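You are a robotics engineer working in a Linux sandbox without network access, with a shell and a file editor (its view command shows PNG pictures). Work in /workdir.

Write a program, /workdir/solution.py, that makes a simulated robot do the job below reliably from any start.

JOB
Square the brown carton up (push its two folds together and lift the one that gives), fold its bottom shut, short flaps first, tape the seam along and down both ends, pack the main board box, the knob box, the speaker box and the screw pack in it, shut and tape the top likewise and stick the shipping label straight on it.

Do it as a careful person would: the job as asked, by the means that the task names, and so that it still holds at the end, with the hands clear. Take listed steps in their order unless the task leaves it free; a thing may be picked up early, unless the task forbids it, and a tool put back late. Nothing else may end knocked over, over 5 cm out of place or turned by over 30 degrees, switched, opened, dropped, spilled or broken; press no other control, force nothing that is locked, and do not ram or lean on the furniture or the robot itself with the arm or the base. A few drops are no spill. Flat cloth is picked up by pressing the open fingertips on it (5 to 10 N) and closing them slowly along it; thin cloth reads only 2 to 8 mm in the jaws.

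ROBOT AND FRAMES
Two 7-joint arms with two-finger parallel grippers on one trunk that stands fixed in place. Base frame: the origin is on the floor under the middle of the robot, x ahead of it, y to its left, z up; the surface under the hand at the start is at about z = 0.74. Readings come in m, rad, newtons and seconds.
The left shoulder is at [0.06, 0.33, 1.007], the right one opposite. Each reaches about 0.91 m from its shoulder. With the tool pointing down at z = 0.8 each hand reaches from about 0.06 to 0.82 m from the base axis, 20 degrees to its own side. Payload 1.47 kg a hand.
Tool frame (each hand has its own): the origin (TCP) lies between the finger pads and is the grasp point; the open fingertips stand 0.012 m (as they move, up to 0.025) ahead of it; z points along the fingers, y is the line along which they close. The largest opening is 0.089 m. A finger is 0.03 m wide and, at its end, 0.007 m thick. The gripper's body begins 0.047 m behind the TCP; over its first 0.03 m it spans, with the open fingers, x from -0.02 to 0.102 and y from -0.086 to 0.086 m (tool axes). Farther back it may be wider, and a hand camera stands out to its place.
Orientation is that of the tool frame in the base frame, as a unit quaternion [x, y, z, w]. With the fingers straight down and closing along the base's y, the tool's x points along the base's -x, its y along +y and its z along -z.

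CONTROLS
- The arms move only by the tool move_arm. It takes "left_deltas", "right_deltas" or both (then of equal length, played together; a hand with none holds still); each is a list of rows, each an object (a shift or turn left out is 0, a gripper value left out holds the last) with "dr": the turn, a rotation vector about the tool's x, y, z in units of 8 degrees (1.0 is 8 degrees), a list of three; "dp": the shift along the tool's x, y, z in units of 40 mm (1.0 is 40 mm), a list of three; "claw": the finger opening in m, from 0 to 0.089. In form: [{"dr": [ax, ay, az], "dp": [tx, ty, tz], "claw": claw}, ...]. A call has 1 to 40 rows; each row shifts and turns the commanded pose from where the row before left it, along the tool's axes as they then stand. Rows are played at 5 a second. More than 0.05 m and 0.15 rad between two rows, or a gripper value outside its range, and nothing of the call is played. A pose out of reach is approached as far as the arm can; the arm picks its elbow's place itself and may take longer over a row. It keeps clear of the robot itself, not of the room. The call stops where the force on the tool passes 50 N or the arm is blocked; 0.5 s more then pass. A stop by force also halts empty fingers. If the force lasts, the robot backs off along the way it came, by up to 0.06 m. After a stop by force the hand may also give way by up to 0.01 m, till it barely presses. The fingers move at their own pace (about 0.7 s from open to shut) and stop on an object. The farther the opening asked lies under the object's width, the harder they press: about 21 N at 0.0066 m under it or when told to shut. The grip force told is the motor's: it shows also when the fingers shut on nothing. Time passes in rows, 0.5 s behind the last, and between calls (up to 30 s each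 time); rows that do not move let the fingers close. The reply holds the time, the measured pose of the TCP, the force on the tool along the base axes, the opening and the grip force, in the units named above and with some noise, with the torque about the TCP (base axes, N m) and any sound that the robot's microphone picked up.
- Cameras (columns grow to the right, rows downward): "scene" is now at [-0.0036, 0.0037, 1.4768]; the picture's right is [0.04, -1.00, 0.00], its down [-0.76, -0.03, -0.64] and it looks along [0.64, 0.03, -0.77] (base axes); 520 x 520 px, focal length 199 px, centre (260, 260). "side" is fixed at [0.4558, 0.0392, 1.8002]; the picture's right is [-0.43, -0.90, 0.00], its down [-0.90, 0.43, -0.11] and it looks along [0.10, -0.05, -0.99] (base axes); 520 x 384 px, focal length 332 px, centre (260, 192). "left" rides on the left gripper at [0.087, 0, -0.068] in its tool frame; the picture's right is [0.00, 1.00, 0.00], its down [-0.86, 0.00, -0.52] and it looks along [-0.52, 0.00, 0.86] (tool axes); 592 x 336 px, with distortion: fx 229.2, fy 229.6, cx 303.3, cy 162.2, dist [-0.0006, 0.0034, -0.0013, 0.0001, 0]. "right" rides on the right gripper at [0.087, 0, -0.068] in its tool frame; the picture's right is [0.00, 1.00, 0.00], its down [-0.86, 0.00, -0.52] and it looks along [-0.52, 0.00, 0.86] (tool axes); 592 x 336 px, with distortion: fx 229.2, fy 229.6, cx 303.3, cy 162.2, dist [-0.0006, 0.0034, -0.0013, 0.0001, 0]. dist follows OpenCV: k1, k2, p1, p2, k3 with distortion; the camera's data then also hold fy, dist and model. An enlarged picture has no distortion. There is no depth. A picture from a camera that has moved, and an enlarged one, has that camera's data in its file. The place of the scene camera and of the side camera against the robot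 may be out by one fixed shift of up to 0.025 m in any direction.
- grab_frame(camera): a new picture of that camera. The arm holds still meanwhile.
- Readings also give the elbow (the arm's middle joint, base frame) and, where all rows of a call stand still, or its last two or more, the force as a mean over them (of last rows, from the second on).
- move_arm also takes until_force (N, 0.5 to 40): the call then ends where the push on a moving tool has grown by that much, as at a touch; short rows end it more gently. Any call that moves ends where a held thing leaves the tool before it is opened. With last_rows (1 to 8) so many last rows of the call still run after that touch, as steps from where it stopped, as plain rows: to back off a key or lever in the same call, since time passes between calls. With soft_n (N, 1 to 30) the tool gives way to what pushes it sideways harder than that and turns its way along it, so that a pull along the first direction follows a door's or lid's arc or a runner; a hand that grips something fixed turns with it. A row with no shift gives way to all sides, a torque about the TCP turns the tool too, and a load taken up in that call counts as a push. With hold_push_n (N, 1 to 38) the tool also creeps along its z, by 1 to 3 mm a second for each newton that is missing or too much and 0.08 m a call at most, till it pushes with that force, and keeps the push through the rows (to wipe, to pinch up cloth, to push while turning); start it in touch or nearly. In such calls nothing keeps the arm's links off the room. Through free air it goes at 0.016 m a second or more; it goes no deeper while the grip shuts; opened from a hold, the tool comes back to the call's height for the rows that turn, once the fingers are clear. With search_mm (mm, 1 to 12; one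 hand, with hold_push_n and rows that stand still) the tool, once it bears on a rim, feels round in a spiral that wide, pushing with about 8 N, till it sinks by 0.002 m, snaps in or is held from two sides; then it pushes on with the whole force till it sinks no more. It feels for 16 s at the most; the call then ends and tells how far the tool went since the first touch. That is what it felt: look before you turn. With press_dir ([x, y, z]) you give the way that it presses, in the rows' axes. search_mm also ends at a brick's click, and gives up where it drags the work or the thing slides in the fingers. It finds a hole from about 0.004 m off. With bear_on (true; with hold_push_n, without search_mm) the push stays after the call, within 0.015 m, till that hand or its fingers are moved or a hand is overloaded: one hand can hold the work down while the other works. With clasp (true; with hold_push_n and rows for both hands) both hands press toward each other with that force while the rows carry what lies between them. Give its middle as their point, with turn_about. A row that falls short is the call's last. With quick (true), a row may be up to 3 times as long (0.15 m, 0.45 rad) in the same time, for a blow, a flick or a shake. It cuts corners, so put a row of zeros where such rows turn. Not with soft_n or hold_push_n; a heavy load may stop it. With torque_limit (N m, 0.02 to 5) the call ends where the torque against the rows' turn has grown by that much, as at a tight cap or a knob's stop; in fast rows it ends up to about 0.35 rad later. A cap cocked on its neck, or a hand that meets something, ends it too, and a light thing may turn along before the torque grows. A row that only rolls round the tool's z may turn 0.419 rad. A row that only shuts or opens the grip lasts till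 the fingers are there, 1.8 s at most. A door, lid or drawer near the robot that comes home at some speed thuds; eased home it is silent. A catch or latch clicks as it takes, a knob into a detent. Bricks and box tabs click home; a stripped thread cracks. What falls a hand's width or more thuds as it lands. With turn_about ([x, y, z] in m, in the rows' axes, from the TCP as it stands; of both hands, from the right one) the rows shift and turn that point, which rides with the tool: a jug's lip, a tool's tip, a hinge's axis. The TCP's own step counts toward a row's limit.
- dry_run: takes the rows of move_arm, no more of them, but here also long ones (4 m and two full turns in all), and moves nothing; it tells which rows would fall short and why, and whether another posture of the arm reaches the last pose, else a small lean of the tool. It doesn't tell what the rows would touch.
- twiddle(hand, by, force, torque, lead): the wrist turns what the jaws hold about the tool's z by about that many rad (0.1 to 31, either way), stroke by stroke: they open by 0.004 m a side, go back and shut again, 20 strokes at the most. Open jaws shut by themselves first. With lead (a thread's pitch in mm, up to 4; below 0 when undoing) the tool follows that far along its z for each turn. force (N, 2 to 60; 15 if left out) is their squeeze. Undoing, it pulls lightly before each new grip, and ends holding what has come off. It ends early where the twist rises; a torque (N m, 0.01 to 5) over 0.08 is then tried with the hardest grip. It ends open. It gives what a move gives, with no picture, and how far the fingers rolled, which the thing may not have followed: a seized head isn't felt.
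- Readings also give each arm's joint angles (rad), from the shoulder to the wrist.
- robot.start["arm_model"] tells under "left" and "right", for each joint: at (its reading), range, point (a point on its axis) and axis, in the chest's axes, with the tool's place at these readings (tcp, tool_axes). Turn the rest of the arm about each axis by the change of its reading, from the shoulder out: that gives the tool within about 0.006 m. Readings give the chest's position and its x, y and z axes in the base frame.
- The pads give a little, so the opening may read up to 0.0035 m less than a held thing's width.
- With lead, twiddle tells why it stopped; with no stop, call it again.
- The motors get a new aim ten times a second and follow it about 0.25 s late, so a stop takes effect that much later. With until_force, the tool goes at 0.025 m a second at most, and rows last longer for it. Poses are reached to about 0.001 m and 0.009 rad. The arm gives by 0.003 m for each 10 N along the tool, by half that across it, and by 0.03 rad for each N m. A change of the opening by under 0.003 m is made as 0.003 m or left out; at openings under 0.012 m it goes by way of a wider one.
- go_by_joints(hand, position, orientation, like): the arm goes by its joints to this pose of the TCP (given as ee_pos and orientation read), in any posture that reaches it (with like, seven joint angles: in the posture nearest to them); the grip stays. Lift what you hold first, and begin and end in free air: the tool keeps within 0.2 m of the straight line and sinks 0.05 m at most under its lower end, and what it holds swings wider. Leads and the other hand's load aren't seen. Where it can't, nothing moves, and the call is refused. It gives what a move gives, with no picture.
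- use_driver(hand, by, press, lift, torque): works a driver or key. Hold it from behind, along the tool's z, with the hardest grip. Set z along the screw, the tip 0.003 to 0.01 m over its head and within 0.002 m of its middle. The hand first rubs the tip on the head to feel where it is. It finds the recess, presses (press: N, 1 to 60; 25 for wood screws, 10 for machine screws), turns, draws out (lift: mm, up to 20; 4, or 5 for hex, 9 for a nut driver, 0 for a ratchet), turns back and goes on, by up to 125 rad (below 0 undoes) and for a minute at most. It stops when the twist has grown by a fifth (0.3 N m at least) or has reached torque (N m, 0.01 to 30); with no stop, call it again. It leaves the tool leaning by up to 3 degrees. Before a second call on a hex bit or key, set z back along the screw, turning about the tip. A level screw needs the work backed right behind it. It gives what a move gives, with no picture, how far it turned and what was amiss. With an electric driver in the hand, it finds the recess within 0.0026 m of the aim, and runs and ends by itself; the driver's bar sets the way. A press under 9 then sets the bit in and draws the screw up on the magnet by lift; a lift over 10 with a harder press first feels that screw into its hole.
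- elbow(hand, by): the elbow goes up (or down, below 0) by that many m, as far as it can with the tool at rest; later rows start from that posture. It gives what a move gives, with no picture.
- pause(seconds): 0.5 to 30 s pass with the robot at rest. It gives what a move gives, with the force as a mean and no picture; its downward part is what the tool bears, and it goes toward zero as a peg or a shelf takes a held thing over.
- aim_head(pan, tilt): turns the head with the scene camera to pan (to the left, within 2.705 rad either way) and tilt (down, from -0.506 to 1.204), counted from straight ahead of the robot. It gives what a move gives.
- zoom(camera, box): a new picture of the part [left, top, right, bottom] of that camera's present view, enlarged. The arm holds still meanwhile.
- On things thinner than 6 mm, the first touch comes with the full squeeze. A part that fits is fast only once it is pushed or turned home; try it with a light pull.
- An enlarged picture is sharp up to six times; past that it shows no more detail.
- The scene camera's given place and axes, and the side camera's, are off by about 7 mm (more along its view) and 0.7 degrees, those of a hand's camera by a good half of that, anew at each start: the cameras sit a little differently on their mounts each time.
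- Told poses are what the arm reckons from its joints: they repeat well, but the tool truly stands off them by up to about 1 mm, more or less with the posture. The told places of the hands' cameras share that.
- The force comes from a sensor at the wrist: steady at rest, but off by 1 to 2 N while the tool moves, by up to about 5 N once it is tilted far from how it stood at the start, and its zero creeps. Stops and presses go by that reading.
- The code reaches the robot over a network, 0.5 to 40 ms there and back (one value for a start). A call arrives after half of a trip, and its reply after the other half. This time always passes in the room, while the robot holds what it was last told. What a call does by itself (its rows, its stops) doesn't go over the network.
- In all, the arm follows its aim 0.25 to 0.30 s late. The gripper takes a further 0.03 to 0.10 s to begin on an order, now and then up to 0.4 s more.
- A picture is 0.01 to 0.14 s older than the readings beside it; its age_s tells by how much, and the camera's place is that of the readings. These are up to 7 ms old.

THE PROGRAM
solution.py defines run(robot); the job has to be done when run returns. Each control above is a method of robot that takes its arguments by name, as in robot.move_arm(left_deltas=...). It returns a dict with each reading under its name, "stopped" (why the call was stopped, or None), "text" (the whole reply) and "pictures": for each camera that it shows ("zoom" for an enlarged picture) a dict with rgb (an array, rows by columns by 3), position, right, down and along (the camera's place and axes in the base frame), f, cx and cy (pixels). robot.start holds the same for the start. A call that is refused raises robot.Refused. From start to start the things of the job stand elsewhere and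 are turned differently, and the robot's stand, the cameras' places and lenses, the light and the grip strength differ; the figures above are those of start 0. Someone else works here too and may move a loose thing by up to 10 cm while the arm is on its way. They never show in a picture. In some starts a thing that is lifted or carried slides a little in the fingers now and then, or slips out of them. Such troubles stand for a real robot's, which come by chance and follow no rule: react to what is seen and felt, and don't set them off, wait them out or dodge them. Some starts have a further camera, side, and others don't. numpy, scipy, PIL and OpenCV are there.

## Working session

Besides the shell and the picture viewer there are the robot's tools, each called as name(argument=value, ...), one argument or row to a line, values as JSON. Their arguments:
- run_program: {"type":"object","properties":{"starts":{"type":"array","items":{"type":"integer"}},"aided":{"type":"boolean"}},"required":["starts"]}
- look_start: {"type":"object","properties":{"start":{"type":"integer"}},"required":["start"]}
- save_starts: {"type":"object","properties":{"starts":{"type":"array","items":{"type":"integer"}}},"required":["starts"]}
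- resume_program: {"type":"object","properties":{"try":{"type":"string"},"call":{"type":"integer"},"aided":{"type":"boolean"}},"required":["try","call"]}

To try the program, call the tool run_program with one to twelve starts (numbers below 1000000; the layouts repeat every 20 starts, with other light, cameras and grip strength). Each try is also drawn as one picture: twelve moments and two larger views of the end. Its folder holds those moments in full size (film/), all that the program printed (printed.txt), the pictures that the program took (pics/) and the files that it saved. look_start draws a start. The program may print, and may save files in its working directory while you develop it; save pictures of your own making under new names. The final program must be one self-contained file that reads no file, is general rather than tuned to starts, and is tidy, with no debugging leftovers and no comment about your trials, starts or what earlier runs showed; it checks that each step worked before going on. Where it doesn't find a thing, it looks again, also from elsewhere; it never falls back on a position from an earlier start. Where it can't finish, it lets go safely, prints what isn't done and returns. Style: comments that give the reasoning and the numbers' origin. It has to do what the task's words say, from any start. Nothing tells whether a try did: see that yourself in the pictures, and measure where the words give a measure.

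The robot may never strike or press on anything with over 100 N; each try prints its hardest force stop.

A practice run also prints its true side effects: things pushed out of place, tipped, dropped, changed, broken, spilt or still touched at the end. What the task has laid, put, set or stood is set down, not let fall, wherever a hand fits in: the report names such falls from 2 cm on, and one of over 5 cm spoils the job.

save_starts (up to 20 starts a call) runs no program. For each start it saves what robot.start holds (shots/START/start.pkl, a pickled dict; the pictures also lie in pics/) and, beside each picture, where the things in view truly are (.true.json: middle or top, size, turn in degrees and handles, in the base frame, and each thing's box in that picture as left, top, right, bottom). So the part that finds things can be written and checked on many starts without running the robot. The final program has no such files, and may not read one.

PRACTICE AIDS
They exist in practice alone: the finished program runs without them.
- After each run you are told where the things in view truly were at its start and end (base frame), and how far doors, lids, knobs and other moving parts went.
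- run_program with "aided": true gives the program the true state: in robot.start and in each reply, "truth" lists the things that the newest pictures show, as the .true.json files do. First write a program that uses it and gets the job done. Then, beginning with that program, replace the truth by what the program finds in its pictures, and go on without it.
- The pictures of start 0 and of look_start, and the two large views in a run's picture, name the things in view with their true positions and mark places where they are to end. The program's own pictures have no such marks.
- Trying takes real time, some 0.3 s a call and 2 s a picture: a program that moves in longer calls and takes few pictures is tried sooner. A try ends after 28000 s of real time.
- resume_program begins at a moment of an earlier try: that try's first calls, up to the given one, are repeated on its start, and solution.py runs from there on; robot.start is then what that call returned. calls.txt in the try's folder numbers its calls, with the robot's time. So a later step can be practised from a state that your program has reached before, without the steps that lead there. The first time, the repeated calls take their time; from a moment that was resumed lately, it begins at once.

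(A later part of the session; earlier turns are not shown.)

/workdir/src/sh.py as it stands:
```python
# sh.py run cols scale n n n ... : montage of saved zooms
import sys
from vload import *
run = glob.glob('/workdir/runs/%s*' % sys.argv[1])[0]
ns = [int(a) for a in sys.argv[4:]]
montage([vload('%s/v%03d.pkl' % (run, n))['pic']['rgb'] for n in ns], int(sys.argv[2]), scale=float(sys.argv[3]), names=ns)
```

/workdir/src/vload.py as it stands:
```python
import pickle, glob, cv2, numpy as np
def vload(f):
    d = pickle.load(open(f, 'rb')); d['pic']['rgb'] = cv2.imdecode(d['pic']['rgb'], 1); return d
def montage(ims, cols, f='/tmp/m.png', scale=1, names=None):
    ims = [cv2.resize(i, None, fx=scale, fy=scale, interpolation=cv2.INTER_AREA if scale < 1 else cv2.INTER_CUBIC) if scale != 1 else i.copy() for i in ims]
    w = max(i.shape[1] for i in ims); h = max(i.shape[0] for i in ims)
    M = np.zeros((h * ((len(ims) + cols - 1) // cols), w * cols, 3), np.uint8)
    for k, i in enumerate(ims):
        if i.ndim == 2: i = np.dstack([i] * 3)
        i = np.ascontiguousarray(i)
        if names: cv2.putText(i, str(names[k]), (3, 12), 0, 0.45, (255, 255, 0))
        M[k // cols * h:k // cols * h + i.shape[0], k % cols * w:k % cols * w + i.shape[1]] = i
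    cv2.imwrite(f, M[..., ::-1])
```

```bash
cd /workdir/src; cat p1.py; sed -n 1,140p p3.py; cat dv.sh drops.py
```

```text
"""Squares a flat carton up, shuts and tapes its bottom, packs it, shuts and tapes its top and labels it.

Lengths are in m, angles in degrees (joints in rad), forces in N. Places are in the base frame.
"""
import math
import re
from contextlib import suppress
from typing import NamedTuple

import cv2
import numpy as np
from scipy.optimize import least_squares
from scipy.spatial.transform import Rotation

X, Y, Z = np.eye(3)
TABLE = 0.74
HANDS = ('left', 'right')
SIDE = {'left': 1, 'right': -1}


class Stuck(Exception):
    """A step did not work."""


def expect(condition, trouble):
    if not condition:
        raise Stuck(trouble)


# ---------------------------------------------------------------- geometry

def vec(*values):
    return np.array(values, float)


def unit(v):
    return v / np.linalg.norm(v)


def cs(angle):
    return math.cos(math.radians(angle)), math.sin(math.radians(angle))


def rot(axis, angle):
    return Rotation.from_rotvec(unit(axis) * math.radians(angle)).as_matrix()


def heading(yaw):
    return vec(*cs(yaw), 0)


def wrapped(angle, period=360):
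    return (angle + period / 2) % period - period / 2


def frame(z, x):
    """Tool axes with the fingers along z and the camera's side as near to x as can be."""
    z = unit(z)
    x = unit(x - z * (z @ x))
    return np.column_stack([x, np.cross(z, x), z])


def leaning(side, angle, x):
    """Tool axes that point down, with the wrist leant over toward side."""
    c, s = cs(angle)
    return frame(-Z * c - side * s, x)


def block(xs, ys, zs):
    return np.array([(x, y, z) for x in xs for y in ys for z in zs], float)


class Pose(NamedTuple):
    p: np.ndarray
    R: np.ndarray

    def shifted(self, by):
        return Pose(self.p + by, self.R)

    def raised(self, dz):
        return self.shifted(Z * dz)

    def carries(self, points):
        return self.p + np.asarray(points) @ self.R.T

    def backed(self, by):
        return self.shifted(-by * self.R[:, 2])

    def then(self, local):
        return Pose(self.carries(local.p), self.R @ local.R)

    def inverse(self):
        return Pose(-self.p @ self.R, self.R.T)


def placing(local, point, R):
    """The pose with axes R that brings the tool's point local to point."""
    return Pose(point - R @ vec(*local), R)


def rows_between(a, b, step, turn):
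    angle = np.linalg.norm(Rotation.from_matrix(a.R.T @ b.R).as_rotvec())
    return max(1, math.ceil(np.linalg.norm(b.p - a.p) / step), math.ceil(angle / turn))


def line(a, b, n):
    turn = Rotation.from_matrix(a.R.T @ b.R).as_rotvec()
    return [Pose(a.p + (b.p - a.p) * t, a.R @ Rotation.from_rotvec(turn * t).as_matrix())
            for t in np.arange(1, n + 1) / n]


def subdivided(poses):
    return poses[:1] + [p for a, b in zip(poses, poses[1:]) for p in line(a, b, rows_between(a, b, 0.04, 0.15))]


class Spot(NamedTuple):
    """Where a thing stands on the table and how it is turned."""
    x: float
    y: float
    yaw: float

    @property
    def pose(self):
        return Pose(vec(self.x, self.y, TABLE), rot(Z, self.yaw))

    def gap(self, other):
        return math.hypot(self.x - other.x, self.y - other.y)

    def toward(self, other, share):
        return Spot(*(a + (b - a) * share for a, b in zip(self, other)))

    def matches(self, other, distance, angle, period=360):
        return self.gap(other) < distance and abs(wrapped(self.yaw - other.yaw, period)) < angle


class Solid(NamedTuple):
    """A box on the table that the arms keep clear of. It may slope toward its x."""
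    spot: Spot
    size: tuple
    slope: float = 0

    def distance(self, points):
        p, R = self.spot.pose
        x, y, z = np.moveaxis((points - p) @ R, -1, 0)
        over = np.stack([abs(x - self.slope * z) - self.size[0] / 2, abs(y) - self.size[1] / 2, z - self.size[2]], -1)
        return np.linalg.norm(np.maximum(over, 0), axis=-1) + np.minimum(over.max(-1), 0)


def clearance(points, solids):
    """How far each point is from the nearest of the solids and the table."""
    return np.min([points[..., 2] - TABLE] + [s.distance(points) for s in solids], 0)


def gap(outline, poses, solids):
    """How near an outline comes to the solids on its way through the poses."""
    points = np.vstack([pose.carries(outline) for pose in subdivided(list(poses))])
    return min([s.distance(points).min() for s in solids], default=1)



# ---------------------------------------------------------------- things

# A colour is log(R/B), 2 log(G/sqrt(RB)) and a little of log brightness, each less the table's.
# Shade, exposure and a camera's colour cast drop out of the first two.
BROWN, ORANGE, BLUE = vec(0.74, 0.06, 0), vec(1.35, 0.26, 0), vec(-0.6, -0.03, 0)
WHITE, PINK, GREEN, YELLOW = vec(0.24, -0.05, 0), vec(0.47, -0.61, 0), vec(-0.08, 0.92, 0), vec(1.7, 1.04, 0)
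PAPER, DARK = vec(0.19, -0.02, 0.05), vec(0.1, -0.05, -0.13)

# How far a fit may go from its first guess: shifts along x, y and z, turns about them, and leans of y and z toward x.
ON_TABLE = vec(0.05, 0.05, 0, 0, 0, 0.5, 0, 0)
IN_HAND = vec(0.01, 0.003, 0.01, 0.01, 0.1, 0.02, 0, 0)
FLOATING, SKEWED, LEANING = (ON_TABLE + np.eye(8)[i] * spread for i, spread in ((2, 0.05), (6, 0.03), (7, 0.5)))


def box(x, y, z):
    """The corners of a box; a single number stands for plus and minus that."""
    return block(*[(-v, v) if np.isscalar(v) else v for v in (x, y, z)])


def drum(x, y, radius, z):
    return np.array([vec(x, y, level) + radius * heading(a) for a in range(0, 360, 15) for level in z])


class Shape(NamedTuple):
    """What a thing looks like, in its own frame, whose origin is on the table."""
    colour: np.ndarray
    parts: tuple            # convex parts whose common outline is looked for
    period: float = 180     # it looks the same when turned by this
    vague: tuple = ()       # parts of uncertain place that may hide some of that outline
    bulk: tuple = ()        # parts of other colours, which only count as obstacles
    ground: np.ndarray = vec(0, 0, 0)    # the colour that it is seen against
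    give: np.ndarray = ON_TABLE
    slope: float = 0
    rest: Pose = Pose(0 * X, np.eye(3))    # for a thing that has tumbled, where its usual frame is

    @property
    def size(self):
        return np.ptp(np.vstack(self.parts), axis=0)

    @property
    def corners(self):
        return np.vstack(self.parts + self.bulk)

    def solids(self, spot):
        upright = [part - self.slope * part[:, 2:] * X for part in self.parts + self.vague + self.bulk]
        return [Solid(Spot(*spot.pose.carries((low + high) / 2)[:2], spot.yaw), (*(high - low)[:2], high[2]), self.slope)
                for low, high in ((part.min(0), part.max(0)) for part in upright)]


# Sizes are measured on the things. An item's long side is its x.
ITEMS = {'main board box': Shape(PINK, (box(0.0525, 0.026, (0, 0.026)),)),
         'knob box': Shape(WHITE, (box(0.039, 0.021, (0, 0.028)),)),
         'speaker box': Shape(GREEN, (box(0.023, 0.023, (0, 0.03)),), 90),
         'screw pack': Shape(YELLOW, (drum(0, 0, 0.023, (0, 0.033)),), 15)}


def on_its_side(shape):
    _, width, height = shape.size
    return Shape(shape.colour, (shape.parts[0][:, (0, 2, 1)] + (0, -height / 2, width / 2),))


# The tape gun lies on its side. Its x runs from the handle to the roller, along the handle's middle.
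GUN = Shape(BLUE, (box((-0.15, -0.025), 0.0102, (0.0145, 0.0435)), drum(0.037, 0.027, 0.0357, (0.0545,))), 360,
            bulk=(drum(0.037, 0.027, 0.0535, (0, 0.057)), box((0.03, 0.154), (-0.048, 0.005), (0, 0.058))))
ROLL, ROLLER = vec(0.037, 0.027, 0.029), vec(0.1415, -0.036, 0.029)    # their middles; the roller is 0.012 in radius

# Plate up, it rests tilted onto its handle's end, and the plate hides the front of the handle and most of the hub.
FLIP = Pose(vec(-0.002, 0, 0.056), rot(Y, -4) @ rot(X, 180))
HUB = drum(0.037, 0.027, 0.0357, (0.003,))
FLIPPED = Shape(BLUE, (FLIP.carries(box((-0.15, -0.04), 0.0102, (0.0145, 0.0435))), FLIP.carries(HUB[HUB[:, 1] > 0.04])), 360,
                vague=(FLIP.carries(box((-0.037, 0.08), (-0.015, 0.041), (0,))),), bulk=tuple(map(FLIP.carries, GUN.bulk)),
                rest=FLIP)


def on_edge(roll, pitch, height):
    """The gun with its roll upright, and the roll's middle so high over the origin."""
    rest = placing(ROLL, Z * height, rot(Y, pitch) @ rot(X, roll))
    return Shape(BLUE, (rest.carries(GUN.parts[0]),), 360, bulk=tuple(map(rest.carries, GUN.bulk)), rest=rest)


# The ways in which a thing may lie after a fall. On edge, the gun rests on any two of its roll, roller and handle.
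FALLEN = {'gun': (GUN, FLIPPED, on_edge(-90, 49, 0.0535), on_edge(-90, -22, 0.0535), on_edge(90, -7, 0.0615)),
          **{name: (shape, on_its_side(shape)) for name, shape in ITEMS.items()}}

# The label lies on the feeder and stands out over its front; x points from its front to its back.
LABEL = Shape(PAPER, (box(0.057, 0.046, (0.075,)),), 360, bulk=(box((-0.033, 0.085), 0.06, (0, 0.075)),), ground=DARK)

# The leaflet leans back from its lower edge. Only its lower part is seen against the table.
SLOPE = 0.51
LEAFLET = Shape(WHITE, (np.vstack([box((SLOPE * z,), 0.21, (z,)) for z in (0, 0.118)]),), 360,
                vague=(np.vstack([box((SLOPE * z,), 0.21, (z,)) for z in (0.108, 0.265)]),
                       box((0.01, 0.193), 0.21, (0, 0.003))),
                bulk=(np.vstack([box((SLOPE * z, SLOPE * z + 0.1), 0.21, (z,)) for z in (0, 0.265)]),), slope=SLOPE)

# The carton's x runs along its long walls. LONG and WIDE are half its outside, WALL is its height.
LONG, WIDE, WALL, FLAP = 0.119, 0.0935, 0.096, 0.092
END = WALL / 2 + FLAP
# The rim's height over the table: standing on the top flaps, and on the shut bottom. FLOOR is the floor's inside.
UPENDED, UPRIGHT, FLOOR = 0.187, 0.098, 0.008

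# Flat, its origin is the middle of the long wall that lies on the table, and the fold at -x is a little raised.
FLAT = Shape(BROWN, (box(0.113, END, (0, 0.003)), box((-0.293, -0.067), END, (0.0105, 0.0135)),
                     np.vstack([box((0.113,), END - 0.004, (0.0065,)), box((-0.063,), END - 0.004, (0.0135,))]),
                     np.vstack([box((-0.117,), END - 0.004, (0,)), box((-0.293,), END - 0.004, (0.007,))]),
                     np.vstack([box((0.115,), WALL / 2, (0, 0.0065)), box((-0.295,), WALL / 2, (0.007, 0.0135))])), 360)
TUBE = Shape(BROWN, (box(LONG - 0.004, END, (0, 2 * WIDE)), box(LONG, END - 0.008, (0.004, 2 * WIDE - 0.004))),
             give=LEANING)


STUCK_LABEL = Shape(PAPER, (box(0.057, 0.046, (UPRIGHT + 0.002,)),), ground=BROWN)


def standing(rim, shut=False):
    """The carton with its rim so high over the table."""
    flaps = () if shut else (box(LONG + 0.004, WIDE + 0.004, (rim + 0.004, rim + FLAP)),)
    walls = (box(LONG - 0.004, WIDE, (0.001, rim + 0.003 * shut)), box(LONG, WIDE - 0.004, (0.008, rim - 0.002)))
    return Shape(BROWN, walls, vague=flaps, give=SKEWED)


# ---------------------------------------------------------------- seeing

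def moved(pose, by):
    lean = np.array([[1, by[6], math.sin(by[7])], [0, 1, 0], [0, 0, math.cos(by[7])]]) if len(by) > 6 else np.eye(3)
    return Pose(pose.carries(by[:3]), pose.R @ Rotation.from_rotvec(by[3:6]).as_matrix() @ lean)


def spot_of(pose):
    return Spot(*pose.p[:2], math.degrees(math.atan2(pose.R[1, 0], pose.R[0, 0])))


def sample(image, uv):
    return cv2.remap(image, np.float32(uv - 0.5), None, cv2.INTER_LINEAR, borderMode=cv2.BORDER_REPLICATE)


class Edges(NamedTuple):
    """Points on a thing's outline, and where the picture shows its edge beside each."""
    local: np.ndarray
    normals: np.ndarray
    seen: np.ndarray
#!/bin/bash
# dv.sh LAST TRIES [rundir step [patch]]  -> dev build
cd /workdir/src
if [ -n "$3" ]; then R="('$3', $4)"; grep "^#$4 " ../runs/$3/log.txt; else R=None; fi
echo "KEEP = True; LAST = $1; TRIES = $2; RESUME = $R; PATCH = '''$5'''" > /tmp/cfg.py
cat p1.py p2.py p3.py p4.py p5.py devlog.py drops.py /tmp/cfg.py x2.py > ../solution.py
python3 -c "import ast;ast.parse(open('/workdir/solution.py').read())"
# dev: drop the gun at chosen moments of the carry and recover it
def gun_truth(job):
    t = _Log.truth.get('blue tape gun'); return t and (t['centre'], t['yaw'], t.get('tilt'))
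def attempt(job, step):
    for _ in range(3):
        try:
            step(); return True
        except (Stuck, job.bot.robot.Refused) as trouble:
            print('TROUBLE call', _Log.n, trouble, '/'.join(f.name for f in traceback.extract_tb(sys.exc_info()[2])), gun_truth(job))
            job.let_go()
def drop(job, k, share):
    bot, scene = job.bot, job.scene
    rim = job.see_carton(); scene.locate('gun')
    def tool(m, z, lean): return taping(rim, m, z, lean).then(GUN_GRASP)
    job.take('right', 'gun', GUN_GRASP, HANDLE)
    low, far = -0.062, 9
    way = [bot.pose('right'), tool(-0.1, 0.045 - job.height, 57).shifted(-0.27 * rim.h), tool(-0.125, low, far).shifted(-0.2 * rim.h), tool(-0.142, low, far).shifted(-0.14 * rim.h), tool(-0.142, low, far)]
    end = line(way[k], way[k + 1], 10)[int(share * 10) - 1]
    bot.move(right=way[1:k + 1] + [end])
    bot.held.pop('right'); bot.lost['gun'] = bot.pose('right').then(GUN_GRASP.inverse())
    bot.grip('right', 0.06); bot.call('pause', seconds=1); bot.sync('right'); bot.leave(right=-0.05 * bot.pose('right').R[:, 2])
    job.let_go()
def drops(job, cases):
    for k, share in cases:
        save_job(job, 'job%02d.pkl' % (50 + cases.index((k, share)))); print('#%d drop' % (50 + cases.index((k, share))), k, share, 'call', _Log.n)
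        if not attempt(job, lambda: drop(job, k, share)): return
        save_job(job, 'job%02d.pkl' % (70 + cases.index((k, share)))); print('#%d fell' % (70 + cases.index((k, share))), 'call', _Log.n, gun_truth(job))
        if not attempt(job, lambda: job.put_gun(job.gun_home)): return
        print('RECOVERED', gun_truth(job))
def slid(job, turn, sunk):
    bot, scene = job.bot, job.scene
    scene.locate('gun')
    g = placing((0, 0, 0.024), vec(-0.04, 0, 0.014 + sunk), rot(Y, turn) @ GUN_GRASP.R)
    job.take('right', 'gun', g, HANDLE)
    bot.held['right'] = bot.held['right']._replace(grasp=GUN_GRASP)
    print('slid?', scene.gun_has_slid(), moved_by(g.inverse().then(bot.held['right'].grasp)))
    job.put_gun(job.gun_home)
def peel(job, pitch, depth, dz, rise=0.3, step=0.006, opening=0.025):
    bot, scene = job.bot, job.scene
    scene.locate('label', turn=30); scene.overlook('left', scene.spots['label'])
    scene.look('label', LABEL, scene.spots['label'], 0.03, 'left', 10)
    label = scene.spots['label'].pose
    edge, ahead = label.carries((-0.057, 0, 0.075)), label.R[:, 0]
    P = lambda x, z: label_pinch(edge + ahead * x + Z * z, ahead, pitch)
    before, pinch = P(-0.02, 0.012 * pitch / 25), P(depth, dz)
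    print('strain', bot.plan('left', [before.backed(0.03).raised(0.08), before, pinch, P(-0.1, 0.02), P(-0.1, 0.15)])[1][:3])
    bot.reach('left', before.backed(0.03).raised(0.08), before, pinch, P(-0.1, 0.02), P(-0.1, 0.15))
    bot.move(left=before, step=0.02, claw=opening, rest=2)
    scene.view('left', edge + box(0.04, 0.06, 0.03))
    bot.move(left=pinch, step=0.006, rest=3); f0 = bot.force('left')
    scene.view('left', edge + box(0.04, 0.06, 0.03))
    bot.grip('left', 0)
    def show(tag):
        scene.view('left', bot.pose('left').p + ahead * 0.04 + box(0.05, 0.06, 0.04)); t = _Log.truth.get('shipping label')
        c = t and label.inverse().carries(t['centre']) * 1000
        print(tag, _Log.n, 'w', bot.opening('left'), 'F', (label.R.T @ (bot.force('left') - f0)).round(1), 'tip', (label.inverse().carries(bot.pose('left').carries((0, 0, TIP))) * 1000).round(1), t and (c.round(1), t['tilt']))
    show('shut')
    for d in (0.004, 0.008, 0.014, 0.022, 0.035, 0.06, 0.112):
        bot.move(left=P(depth - d, dz + min(d * rise, 0.023)), step=step, rest=2); show('%.3f' % d)
```

```bash
cd /workdir/runs; grep -h "^label \|^ *label " 0{38,48,61}_*/log.txt | cut -c1-150; echo; cat 063_start25/log.txt | cut -c1-200 | tail -20; cat ../src/x2.py; cat ../src/sm.sh; ls 063_start25
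```

```text
label (array([-3.8,  0.7,  0. ]), array([0. , 0. , 0.7])) 1.0
label (array([-2.1,  1.1,  0. ]), array([ 0. ,  0. , -1.8])) 1.0
label (array([-2.1, -0.2,  0. ]), array([0. , 0. , 1.7])) 1.0
label (array([-3.2, -2.2,  0. ]), array([ 0. ,  0. , -0.2])) 1.0
label (array([-1.2,  0.3,  0. ]), array([0. , 0. , 1.5])) 1.0
label (array([0., 0., 0.]), array([0., 0., 0.])) 0.0
label (array([0., 0., 0.]), array([0., 0., 0.])) 0.0
label (array([0., 0., 0.]), array([0., 0., 0.])) 0.0
label (array([-3.9, -0.8,  0. ]), array([0. , 0. , 0.7])) 1.0
label (array([0., 0., 0.]), array([0., 0., 0.])) 0.0
label (array([0., 0., 0.]), array([0., 0., 0.])) 0.0
label (array([0., 0., 0.]), array([0., 0., 0.])) 0.0
label (array([-2.2, -1.3,  0. ]), array([0. , 0. , 0.4])) 1.0
label (array([-5.6, -0.1,  0. ]), array([ 0. ,  0. , -0.2])) 1.0

  look 495 label scene [0.617 0.128 4.208] 0.88 err 1.8 1.9 0.2 
   joints 496 left [-1.1  0.5  1.5  2.2 -1.   0.5  0.7] t=991
  look 499 label left [0.616 0.128 4.135] 0.98 err 0.9 2.2 0.1 
strain [0.1232 0.1242 0.1242]
   joints 500 left [-0.1 -0.1  0.9  2.6 -2.1  0.9  1.1] t=997
shut 509 w 0.0003 F [-0.4  0.4  3. ] tip [-40.8  -0.1  81.2] (array([-1. , -2.1, 80. ]), 0)
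0.004 512 w 0.0003 F [0.5 0.3 1.5] tip [-44.8   0.1  81.6] (array([-4. , -1.9, 80. ]), 0)
0.008 515 w 0.0003 F [-0.2 -0.4  0. ] tip [-48.7  -0.3  82.9] (array([-9. , -1.5, 81. ]), 2)
0.014 518 w 0.0003 F [-0.7 -0.4  0.3] tip [-55.2  -0.2  84.3] (array([-15.1,  -2.1,  82. ]), 4)
0.022 521 w 0.0003 F [-1.1 -0.5  0.6] tip [-63.    0.1  86.7] (array([-23.1,  -2.5,  83. ]), 7)
0.035 524 w 0.0003 F [-0.1  0.1  0. ] tip [-75.7   0.2  90.8] (array([-36.1,  -1.6,  85. ]), 10)
0.060 527 w 0.0003 F [-0.   0.2  0.2] tip [-100.6    0.5   97.8] (array([-61.2,  -1.8,  88. ]), 15)
0.112 530 w 0.0003 F [0.  0.1 0.4] tip [-152.6    0.5  103. ] (array([-118.3,   -1.7,   80. ]), 31)
END call 530 t=1024 cpu=2 ([0.504, -0.296, 0.79], 180.0, 90) btf=90.2 bw=91.6 ftf=90.2 ltf=90.0 rtf=90.0 rw=88.4

# ---- dev tail: state is pickled before every step; RESUME = (run dir, step number)
import types, sys, io
_m = types.ModuleType('sol'); _m.__dict__.update(globals()); sys.modules['sol'] = _m
for _c in (Pose, Spot, Solid, Shape, Rim, Arm, Bot, View, Scene, Job, Edges, Hold): _c.__module__ = 'sol'
def _known(robot): return dict(E1=FALLEN['gun'][2], E2=FALLEN['gun'][3], E3=FALLEN['gun'][4], robot=robot, FLAT=FLAT, TUBE=TUBE, GUN=GUN, FLIPPED=FLIPPED, LABEL=LABEL, LEAFLET=LEAFLET, **ITEMS)
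def save_job(job, f):
    known = {id(v): k for k, v in _known(job.bot.robot).items()}
    for v in job.scene.whole.values(): v.colours = None
    job.bot.last = {k: v for k, v in job.bot.last.items() if k != 'pictures'}
    p = pickle.Pickler(open(f, 'wb')); p.persistent_id = lambda o: known.get(id(o)); p.dump((job, _Log.n, _Log.truth))
def load_job(robot, f):
    u = pickle.Unpickler(open(f, 'rb')); u.persistent_load = lambda k: _known(robot)[k]
    old, _Log.n, _Log.truth = u.load()
    return old
def run(robot):
    _Log.keep = KEEP; first = 0
    if RESUME:
        first = RESUME[1] if RESUME[1] < 50 else 99; job = load_job(robot, '/workdir/runs/%s/job%02d.pkl' % RESUME)
        try: exec(PATCH, dict(globals(), job=job, robot=robot))
        except Exception: print(traceback.format_exc())
    else:
        job = Job(robot)
    steps = job.steps(); done = 98
    try:
        for done, (what, step) in list(enumerate(steps))[first:LAST]:
            save_job(job, 'job%02d.pkl' % done)
            print('#%d %s: call %d t=%.0f cpu=%.0f' % (done, what, _Log.n, job.bot.last['clock'], time.process_time()))
            for _ in range(TRIES):
                try:
                    step(); break
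                except (Stuck, robot.Refused) as trouble:
                    fr = [f for f in traceback.extract_tb(sys.exc_info()[2])]
                    print('TROUBLE call', _Log.n, trouble, '/'.join(f.name for f in fr))
                    if TRIES > 1: job.let_go(keep=('label',))
            else:
                print('GAVE UP'); break
        else:
            save_job(job, 'job%02d.pkl' % (done + 1))
    except Exception:
        print(traceback.format_exc())
    print('END call %d t=%.0f cpu=%.0f' % (_Log.n, job.bot.last['clock'], time.process_time()), state(_Log.truth))
#!/bin/bash
# sm.sh RUN : short summary of a batch
for d in /workdir/runs/$1_*; do echo "== $(basename $d) refused $(grep -c REFUSED $d/log.txt)"; grep -E "TROUB|GAVE|Error|could not|^label|^END" $d/log.txt | cut -c1-170 | head -${2:-8}; done
calls.txt
film
film.png
job99.pkl
log.txt
pics
printed.txt
replies.txt
solution.py
v495.pkl
v499.pkl
v503.pkl
v506.pkl
v509.pkl
v512.pkl
v515.pkl
v518.pkl
v521.pkl
v524.pkl
v527.pkl
v530.pkl
```

```bash
cd /workdir/src; cat devlog.py; sed -n 140,295p p3.py
```

```text
# ---- dev only
import builtins, pickle, os, time, traceback
np.set_printoptions(precision=4, suppress=True, linewidth=220)
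class _Log:
    f = None; n = 0; pics = 0; truth = {}; keep = False; last = None
def print(*a, **k):
    if _Log.f is None: _Log.f = open('log.txt', 'w')
    builtins.print(*a, **k, file=_Log.f, flush=True)
def truth(r):
    return {t['name']: t for t in r.get('truth') or []}
def moved_by(pose):
    return (pose.p * 1000).round(1), Rotation.from_matrix(pose.R).as_rotvec(degrees=True).round(1)
def state(T):
    c = T.get('brown carton')
    s = ' '.join('%s=%s' % (''.join(w[0] for w in n.split()[2:]), t['now']) for n, t in sorted(T.items()) if 'now' in t)
    return '%s %s' % (c and (c['centre'], c['yaw'], c['tilt']), s)
_call = Bot.call
def call(self, control, **a):
    _Log.n += 1
    try:
        r = _call(self, control, **a)
    except self.robot.Refused as e:
        print('   REFUSED', _Log.n, control, str(e)[:200]); raise
    _Log.last = r
    if control not in ('zoom', 'grab_frame'):
        keep = ('_ee_pos', '_contact_force', '_mean force', '_torque', '_gripper_', '_joint angles')
        fr = '/'.join(f.name for f in traceback.extract_stack()[-6:-1] if f.name not in ('play', '<genexpr>', 'call'))
        with open('replies.txt', 'a') as f:
            f.write('%d t=%.1f %s %s %s\n' % (_Log.n, r['clock'], fr, {k: v for k, v in a.items() if 'deltas' not in k and k not in ('position', 'orientation', 'like', 'press_dir')}, r['stopped'] or ''))
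            for h in HANDS:
                if h + '_deltas' in a or a.get('hand') == h or control == 'pause':
                    f.write('    %s aim %s ' % (h, self.aim[h].p.round(4).tolist()) + ' '.join('%s=%s' % (k[1:6], r[h + k + ('width' if k == '_gripper_' else '')]) for k in keep if h + k + ('width' if k == '_gripper_' else '') in r) + ' g=%s\n' % r[h + '_gripper_force'])
            for l in r['text'].split('\n'):
                if l.startswith('heard'): f.write('    ' + l[:100] + '\n')
    if truth(r):
        _Log.truth = truth(r)
        for h, hold in self.held.items():
            key = {'gun': 'blue tape gun', 'label': 'shipping label'}.get(hold.name, hold.name); t = _Log.truth.get(key)
            if t:
                m = self.pose(h).then(hold.grasp.inverse()); c = m.inverse().carries(t['centre'])
                print('    held', _Log.n, hold.name, (c * 1000).round(1), 'tilt', t.get('tilt'), '%.0f' % math.degrees(math.acos(np.clip(m.R[2, 2], -1, 1))), 'yaw %.0f' % wrapped(t['yaw'] - spot_of(m).yaw, 90))
    extra = [l[:130] for l in r['text'].split('\n') if not l.startswith(('left_', 'right_', 'chest', 'head ', 'clock', 'stops so far', 'left joints', 'right joints')) and 'rip' not in l[:12] and 'as much as was asked' not in l]
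    if extra and control not in ('zoom', 'grab_frame'): print('   !! call', _Log.n, control, extra)
    if control == 'go_by_joints': print('   joints', _Log.n, a['hand'], np.round(a['like'], 1), 't=%.0f' % r['clock'])
    if control == 'zoom':
        _Log.pics += 1
        if _Log.keep:
            pic = r['pictures']['zoom']; d = {'truth': r.get('truth'), 'camera': a['camera'], 'pic': dict(pic)}; d['pic']['rgb'] = cv2.imencode('.png', pic['rgb'])[1]
            pickle.dump(d, open('v%03d.pkl' % _Log.n, 'wb'))
    return r
Bot.call = call
def tspot(T, n, shape):
    key = {'gun': 'blue tape gun', 'label': 'shipping label', 'carton': 'brown carton'}.get(n, n)
    if key not in T: return None
    t = T[key]; c = t['centre']
    if n == 'carton':
        if shape.size[2] > 0.05 and shape is not TUBE and 'brown carton inside' in T: c = T['brown carton inside']['top']
        return Spot(c[0], c[1], t['yaw'] + 180)
    if n == 'gun': return Spot(*(vec(*c) - 0.017 * heading(t['yaw'] + 90))[:2], t['yaw'])
    if n == 'leaflet': return Spot(*(vec(*c) - 0.0965 * heading(t['yaw'] + 90))[:2], t['yaw'] + 90)
    return Spot(c[0], c[1], t['yaw'] + 90)
_search = View.search
def search(self, *a, **k):
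    r = _search(self, *a, **k); _Log.share = r[1]; return r
View.search = search
_look = Scene.look
def look(self, name, shape, around, radius, camera='scene', *a, **k):
    pose = _look(self, name, shape, around, radius, camera, *a, **k)
    s = tspot(_Log.truth, name, shape); e = ''
    if s and pose is not None:
        d = pose.p - s.pose.p; e = 'err %.1f %.1f %.1f' % (d[0] * 1000, d[1] * 1000, wrapped(spot_of(pose).yaw - s.yaw, shape.period))
    print('  look', _Log.n, name, camera, 'NONE' if pose is None else np.round(self.spots[name], 3), '%.2f' % _Log.share, e, state(_Log.truth) if name == 'carton' else '')
    return pose
Scene.look = look
_stands = Scene.stands
def stands(self, name, *a):
    r = _stands(self, name, *a)
    if not r: print('  NOT STANDING', _Log.n, name)
    return r
Scene.stands = stands
_calibrate = calibrate
def calibrate(*a):
    r = _calibrate(*a); print('  calibrate', r[0] and np.array(list(r[0].values())).round(4).tolist(), r[2]); return r
    seen: np.ndarray
    sharp: np.ndarray

    def misfit(self, view, pose):
        return ((view.project(pose.carries(self.local)) - self.seen) * self.normals).sum(1)


class View:
    """A picture without distortion. The camera's axes are right, down and along."""

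    def __init__(self, picture):
        self.told = self.camera = Pose(vec(*picture['position']),
                                       np.column_stack([picture[k] for k in ('right', 'down', 'along')]))
        self.f, self.centre = picture['f'], vec(picture['cx'], picture['cy'])
        self.size = vec(*picture['rgb'].shape[1::-1])
        r, g, b = np.log(cv2.GaussianBlur(np.float32(picture['rgb']), (0, 0), 0.7) + 4).transpose(2, 0, 1)
        self.colours = np.dstack([r - b, 2 * g - r - b, 0.05 * (r + g + b)])

    def project(self, points):
        local = (points - self.camera.p) @ self.camera.R
        return self.centre + self.f * local[..., :2] / np.maximum(local[..., 2:], 0.01)

    def onto(self, uv, z):
        """Where the rays through these pixels meet the level z."""
        rays = np.hstack([(uv - self.centre) / self.f, np.ones((len(uv), 1))]) @ self.camera.R.T
        return self.camera.p + rays * (z - self.camera.p[2]) / rays[:, 2:]

    def shows(self, uv):
        return ((uv > 4) & (uv < self.size - 4)).all(-1)

    def scale(self, point):
        """Pixels to a metre, at this point."""
        return self.f / np.linalg.norm(point - self.camera.p)

    def likeness(self, colour, ground=vec(0, 0, 0)):
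        apart = np.linalg.norm((self.colours - colour)[..., :2], axis=2)
        return np.float32(np.clip(1.15 - apart / np.linalg.norm(colour - ground), 0, 1))

    def depth(self, shape, point):
        """How far each pixel's colour lies along the way from the ground's to the thing's, with print closed over."""
        way, width = shape.colour - shape.ground, 2 * int(0.003 * self.scale(point)) + 1
        depth = np.float32(np.clip((self.colours - shape.ground) @ way / (way @ way), -0.1, 1.15))
        return cv2.morphologyEx(depth, cv2.MORPH_CLOSE, np.ones((width, width)))

    def outline(self, shape, pose):
        """Points every few pixels along the visible outline, in the thing's frame, with their outward normals."""
        hulls = []
        for part in shape.parts + shape.vague:
            uv = self.project(pose.carries(part))
            order = cv2.convexHull(np.float32(uv), returnPoints=False)[:, 0]
            sides = np.roll(uv[order], -1, 0) - uv[order]
            lengths = np.linalg.norm(sides, axis=1)
            hulls.append((part[order], uv[order], sides[:, ::-1] * (1, -1) / lengths[:, None], lengths))
        local, normals = [], []
        for corners, _, outward, lengths in hulls[:len(shape.parts)]:
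            for a, b, normal, count in zip(corners, np.roll(corners, -1, 0), outward, np.minimum(lengths // 5 + 1, 60)):
                local += [a + (b - a) * (k + 0.5) / count for k in range(int(count))]
                normals += [normal] * int(count)
        local, normals = np.array(local), np.array(normals)
        beside = self.project(pose.carries(local)) + 0.5 * normals
        free = self.shows(beside)
        for _, corners, outward, _ in hulls:
            free &= ((beside[:, None] - corners) * outward).sum(2).max(1) > 0
        return local[free], normals[free]

    def edges(self, shape, pose, reach, depth):
        """Looks across the outline, by reach either way, for the step from the thing's colour to the ground's."""
        local, normals = self.outline(shape, pose)
        if len(local) < 10:
            return None
        uv, span = self.project(pose.carries(local)), max(reach * self.scale(pose.p), 3)
        across = np.arange(-span - 3, span + 3, 0.25)
        profiles = sample(depth, uv[:, None] + across[:, None] * normals[:, None])
        slope = np.arange(-12, 13) * np.exp(-(np.arange(-12, 13) / 7) ** 2)
        steps = cv2.filter2D(profiles, -1, -2 * slope[None] / abs(slope).sum())
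        best = (steps * (1 - 0.5 * abs(across) / span) * (abs(across) <= span)).argmax(1)
        return Edges(local, normals, uv + across[best, None] * normals, steps[np.arange(len(best)), best] > 0.2)

    def fit(self, shape, guess):
        """Moves the outline onto the picture's edges. Returns the pose and the share of the outline borne out."""
        depth, give, by = self.depth(shape, guess.p), shape.give, np.zeros(8)
        for reach in np.geomspace(min(shape.size[:2].min() / 3, 0.04), 0.003, 5):
            edges = self.edges(shape, moved(guess, by * give), reach, depth)
            if edges is None:
                return guess, 0
            slack = max(reach * self.scale(guess.p) / 4, 0.7)
            by = least_squares(lambda t: np.append(edges.misfit(self, moved(guess, t * give)) * edges.sharp / slack, t),
                               by, loss='cauchy', max_nfev=12).x
        pose = moved(guess, by * give)
        near = abs(edges.misfit(self, pose)) < max(0.0025 * self.scale(pose.p), 1.5)
        inside = sample(self.likeness(shape.colour, shape.ground), (edges.seen - 2 * edges.normals)[None])[0]
        return pose, np.mean(near & edges.sharp & (inside > 0.35))

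    def search(self, shape, around, radius, yaws, allowed=lambda spot: True):
        """The best fit within radius of around. Fits start where a stencil of the outline best matches the colour."""
        cell, level = shape.size[:2].min() / 12, TABLE + np.vstack(shape.parts)[:, 2].mean()
        rim = int(np.linalg.norm(np.vstack(shape.parts), axis=1).max() / cell) + 4
        steps = np.arange(-int(radius / cell) - rim, int(radius / cell) + rim + 1) * cell
        grid = np.dstack([*np.meshgrid(around[0] + steps, around[1] + steps), np.full((len(steps),) * 2, level)])
        uv = self.project(grid)
        alike = self.likeness(shape.colour, shape.ground) * self.depth(shape, Spot(*around).pose.p).clip(0, 1)
        plan = sample(alike, uv) * self.shows(uv)
        matches = []
        for yaw in yaws:
            stencil = np.zeros((2 * rim + 1,) * 2, np.float32)
            for part in shape.parts + shape.vague:
                shadow = self.onto(self.project(Spot(*around[:2], yaw).pose.carries(part)), level)[:, :2] - vec(*around[:2])
                cv2.fillConvexPoly(stencil, cv2.convexHull(np.int32(np.round(shadow / cell + rim))), 1)
            border = cv2.dilate(stencil, np.ones((5, 5))) - stencil
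            matches.append(cv2.matchTemplate(np.float32(plan), stencil / stencil.sum() - border / border.sum(), cv2.TM_CCORR))
        matches, guesses = np.array(matches), [around]
        while len(guesses) < 7 and matches.max() > 0.06:
            turn, row, column = np.unravel_index(matches.argmax(), matches.shape)
            matches[:, max(row - 5, 0):row + 6, max(column - 5, 0):column + 6] = 0
            guesses.append(Spot(*grid[row + rim, column + rim, :2], yaws[turn]))
        fits = [self.fit(shape, guess.pose) for guess in guesses[::-1]]
        return max([fit for fit in fits if allowed(spot_of(fit[0]))], key=lambda fit: fit[1], default=(None, 0))

    def table_colour(self):
        """The table fills a good third of the work area, and but for the gun's handle nothing there is bluer."""
        uv = self.project(block(np.arange(0.45, 0.7, 0.01), np.arange(-0.6, 0.35, 0.01), (TABLE,)))
        colours = sample(self.colours, uv[None, self.shows(uv)])[0]
        ranked = colours[colours[:, 0].argsort()]
        return np.median(ranked[len(ranked) // 10:len(ranked) // 3], 0)


def calibrate(views, guess):
    """Finds how each camera sits on its mount from (camera, view) pairs of the flat carton.

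    A hand camera's errors change sides when the hand is turned round, so the views together fix the carton's
    place; the carton in turn fixes the scene camera. The spreads are those stated for the cameras."""
    cameras = ('scene',) + HANDS
    spread = np.concatenate([[0.02] * 3, [0.01] * 3] + [[0.003] * 3, [0.005] * 3] * 2 + [ON_TABLE])

    def place(t):
        mounts = dict(zip(cameras, (t * spread)[:18].reshape(3, 6)))
        for camera, view in views:
            view.camera = moved(view.told, mounts[camera])
        return mounts, moved(guess, (t * spread)[18:])

    # Each view is first fitted alone, so that its edges are the right ones whatever its camera's error.
    sights = []
    for _, view in views:
        pose = view.fit(FLAT._replace(give=vec(0.01, 0.01, 0.02, 0.02, 0.02, 0.02, 0, 0)), view.fit(FLAT, guess)[0])[0]
        sights.append((view, view.edges(FLAT, pose, 0.003, view.depth(FLAT, pose.p))))
    if any(edges is None for _, edges in sights):
        return None, None, 1

    def misfits(t):
        pose = place(t)[1]
        return np.concatenate([edges.misfit(view, pose)[edges.sharp] / view.scale(pose.p) for view, edges in sights])

    t = np.zeros(len(spread))
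    for slack in (0.01, 0.002):
        t = least_squares(lambda t: np.append(misfits(t) / slack, t), t, loss='soft_l1').x
    return (*place(t), np.median(abs(misfits(t))))
```

```bash
cd /workdir/runs; grep -oh "gripp=0\.000[0-9]*\|gripp=0\.0 \|gripp=-0[.0-9]*" 061_start7/replies.txt | sort | uniq -c; echo; grep -A1 "peel_label\|lay_label" 061_start7/replies.txt | grep -o "gripp=[^ ]*" | tr '\n' ' '; echo; grep -A1 "peel_label\|lay_label" 061_start25/replies.txt | grep -o "gripp=[^ ]*\|left the tool" | tr '\n' ' '; echo;  grep -A1 "peel" 063_start25/replies.txt | grep -o "gripp=[^ ]*\|left the tool" | tr '\n' ' '; cd ../src; python3 sh.py 063_start25 4 0.5 499 503 506 530
```

```text
    127 gripp=0.0 
      5 gripp=0.0003
      1 gripp=0.0009

gripp=0.0887 gripp=0.0887 gripp=0.0887 gripp=0.0251 gripp=0.0251 gripp=0.0025 gripp=0.0003 gripp=0.0003 gripp=0.0 gripp=0.0009 gripp=0.0 gripp=0.0 gripp=0.0081 gripp=0.0081 gripp=0.0081 gripp=0.0 
gripp=0.0 gripp=0.089 gripp=0.089 gripp=0.089 gripp=0.0253 gripp=0.0253 gripp=0.0035 left the tool gripp=0.0 gripp=0.0 gripp=0.0 gripp=0.0 gripp=0.0 gripp=0.0 gripp=0.0 gripp=0.008 gripp=0.008 gripp=0.008 gripp=0.0 
gripp=0.0 gripp=0.089 gripp=0.089 gripp=0.089 gripp=0.0339 gripp=0.0339 gripp=0.0339 gripp=0.0339 gripp=0.0003 gripp=0.0003 gripp=0.0003 gripp=0.0003 gripp=0.0003 gripp=0.0003 gripp=0.0003 gripp=0.0003 gripp=0.0003 gripp=0.0003 gripp=0.0003 gripp=0.0003 gripp=0.0003 gripp=0.0003 gripp=0.0003 gripp=0.0003 
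```

View /tmp/m.png

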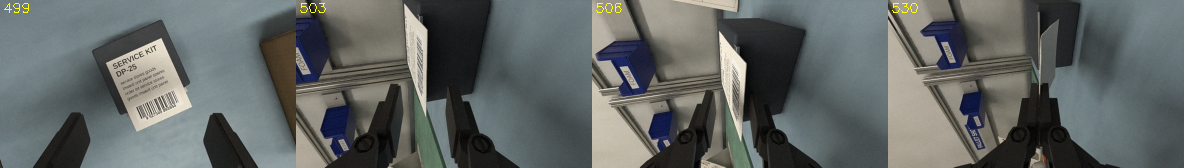

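```bash
cd /workdir/runs; for d in 061_* 048_*; do echo -n "$d: "; grep -o "gripp=0\.0 \|gripp=0\.000[0-9]*" $d/replies.txt | sort | uniq -c | tr '\n' ' '; echo -n " | "; grep -A1 "peel_label\|lay_label" $d/replies.txt | grep "^ *left" | grep -o "gripp=0.0 \|gripp=0.00[0-3][^ ]*" | tr '\n' ' '; echo; done; grep -n "left the tool" 061_start25/replies.txt | cut -c1-200
```

```text
061_start15:      23 gripp=0.0   | 
061_start21:     108 gripp=0.0   | 
061_start22:     130 gripp=0.0        5 gripp=0.0003       1 gripp=0.0006  | gripp=0.0032 gripp=0.0003 gripp=0.0003 gripp=0.0006 
061_start25:     172 gripp=0.0   | gripp=0.0  gripp=0.0035 gripp=0.0  gripp=0.0  gripp=0.0  gripp=0.0  
061_start26:     129 gripp=0.0        5 gripp=0.0004       1 gripp=0.0007  | gripp=0.0037 gripp=0.0004 gripp=0.0004 gripp=0.0007 
061_start3:      62 gripp=0.0   | 
061_start30:     170 gripp=0.0   | gripp=0.0028 gripp=0.0  gripp=0.0  gripp=0.0  gripp=0.0  
061_start31:     108 gripp=0.0   | gripp=0.0  
061_start36:      74 gripp=0.0   | 
061_start38:      65 gripp=0.0   | 
061_start7:     127 gripp=0.0        5 gripp=0.0003       1 gripp=0.0009  | gripp=0.0025 gripp=0.0003 gripp=0.0003 gripp=0.0009 
061_start9:     127 gripp=0.0       14 gripp=0.0003       1 gripp=0.0009  | gripp=0.0027 gripp=0.0003 gripp=0.0003 gripp=0.0003 gripp=0.0003 gripp=0.0009 
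048_start0:     127 gripp=0.0        3 gripp=0.0003       1 gripp=0.0008  | gripp=0.0029 gripp=0.0003 gripp=0.0003 gripp=0.0008 
048_start15:      26 gripp=0.0   | 
048_start17:     127 gripp=0.0        5 gripp=0.0005       1 gripp=0.0007  | gripp=0.0031 gripp=0.0005 gripp=0.0005 gripp=0.0007 
048_start19:     128 gripp=0.0        5 gripp=0.0004       1 gripp=0.0009  | gripp=0.0029 gripp=0.0004 gripp=0.0004 gripp=0.0009 
048_start3:     108 gripp=0.0       12 gripp=0.0004  | gripp=0.0  gripp=0.0037 gripp=0.0004 gripp=0.0004 
048_start4:     127 gripp=0.0        5 gripp=0.0004       1 gripp=0.0008  | gripp=0.0029 gripp=0.0004 gripp=0.0004 gripp=0.0004 gripp=0.0008 
048_start7:      54 gripp=0.0   | 
048_start9:      50 gripp=0.0   | 
299:193 t=368.5 tape/run_gun/leave/move {} stopped in row 1 (left hand): the held thing left the tool; the commanded pose is now the measured one
786:460 t=917.1 tape/run_gun/leave/move {} stopped in row 1 (left hand): the held thing left the tool; the commanded pose is now the measured one
871:505 t=1005.5 <module>/run/peel_label/move {} stopped in row 9 (left hand): the held thing left the tool; the commanded pose is now the measured one
```

```bash
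cd /workdir/runs; grep -A400 "^#21" 061_start9/log.txt | grep -v REFUSED | cut -c1-170 | head -40; grep REFUSED 061_start9/log.txt | cut -c1-230 | sed 's/REFUSED [0-9]*//' | sort | uniq -c | sort -rn | head -5
```

```text
#21 peel the label off: call 479 t=979 cpu=97
  look 480 label scene [  0.65    0.073 -25.255] 1.00 err 5.5 0.3 -0.3 
  look 484 label left [  0.646   0.074 -25.219] 0.98 err 2.5 0.8 -0.2 
   joints 485 left [ 0.4  0.2 -0.1  2.7 -0.1 -0.9 -1.5] t=990
    held 490 label [-7.6 -1.  42.8] tilt 39 0 yaw 0
    held 491 label [-6.7 -1.  42.8] tilt 39 0 yaw 0
    held 492 label [-6.7 -1.  42.8] tilt 39 0 yaw 0
  NOT STANDING 492 label
#22 lay the label on: call 492 t=1002 cpu=99
    held 493 label [-7.1 -0.1 42.8] tilt 40 0 yaw 0
  look 493 carton scene [  0.504  -0.204 179.333] 0.95 err -3.4 0.4 -0.7 ([0.507, -0.296, 0.79], 180.0, 90) bbf=90.0 btf=90.2 bw=92.1 ftf=90.2 ltf=90.0 rtf=90.0 rw=87.9
    held 494 label [-6.  -1.2 42.1] tilt 34 5 yaw 1
    held 495 label [-7.  -1.  41.7] tilt 35 5 yaw 1
   joints 495 right [-0.9  0.5  1.   1.6 -0.   1.6  1.7] t=1009
    held 496 label [-7.  -1.  41.7] tilt 35 5 yaw 1
  NOT STANDING 496 carton
    held 525 label [-6.7  0.5 41.3] tilt 35 5 yaw 1
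   joints 525 left [-0.5 -0.7 -0.7  2.7 -2.  -0.7 -0.4] t=1016
TROUBLE call 600 the left hand finds no clear way run/lay_label/approach/park/reach
    held 601 label [-6.  -0.4 41.5] tilt 35 5 yaw 1
    held 627 label [-6.1  0.3 41. ] tilt 36 5 yaw 1
    held 653 label [-6.   0.2 42.7] tilt 34 5 yaw 1
The left hand could not get clear: the left hand finds no clear way
    held 729 label [-6.2  0.1 41.6] tilt 35 5 yaw 1
    held 730 label [-6.2  0.1 41.6] tilt 35 5 yaw 1
    held 731 label [-6.3  0.1 41.6] tilt 35 5 yaw 1
    held 732 label [-5.9  0.4 41.7] tilt 35 5 yaw 0
   joints 732 right [-0.  -0.5 -0.3  2.1 -0.2  1.5 -0.3] t=1035
    held 733 label [-5.9  0.4 41.7] tilt 35 5 yaw 0
    held 759 label [-6.6  0.6 41.8] tilt 35 5 yaw 1
    held 785 label [-6.2  0.3 41.6] tilt 34 5 yaw 1
The left hand could not get clear: the left hand finds no clear way
    held 861 label [-6.4  0.3 41.4] tilt 35 5 yaw 1
    held 862 label [-6.4  0.3 41.4] tilt 35 5 yaw 1
  look 862 carton scene [  0.504  -0.204 179.326] 0.95 err -3.5 0.3 -0.7 ([0.507, -0.296, 0.79], 180.0, 90) btf=90.2 ftf=90.2 ltf=90.0 rtf=90.0 rw=87.9
    380     go_by_joints it found no way there; nothing moved
```

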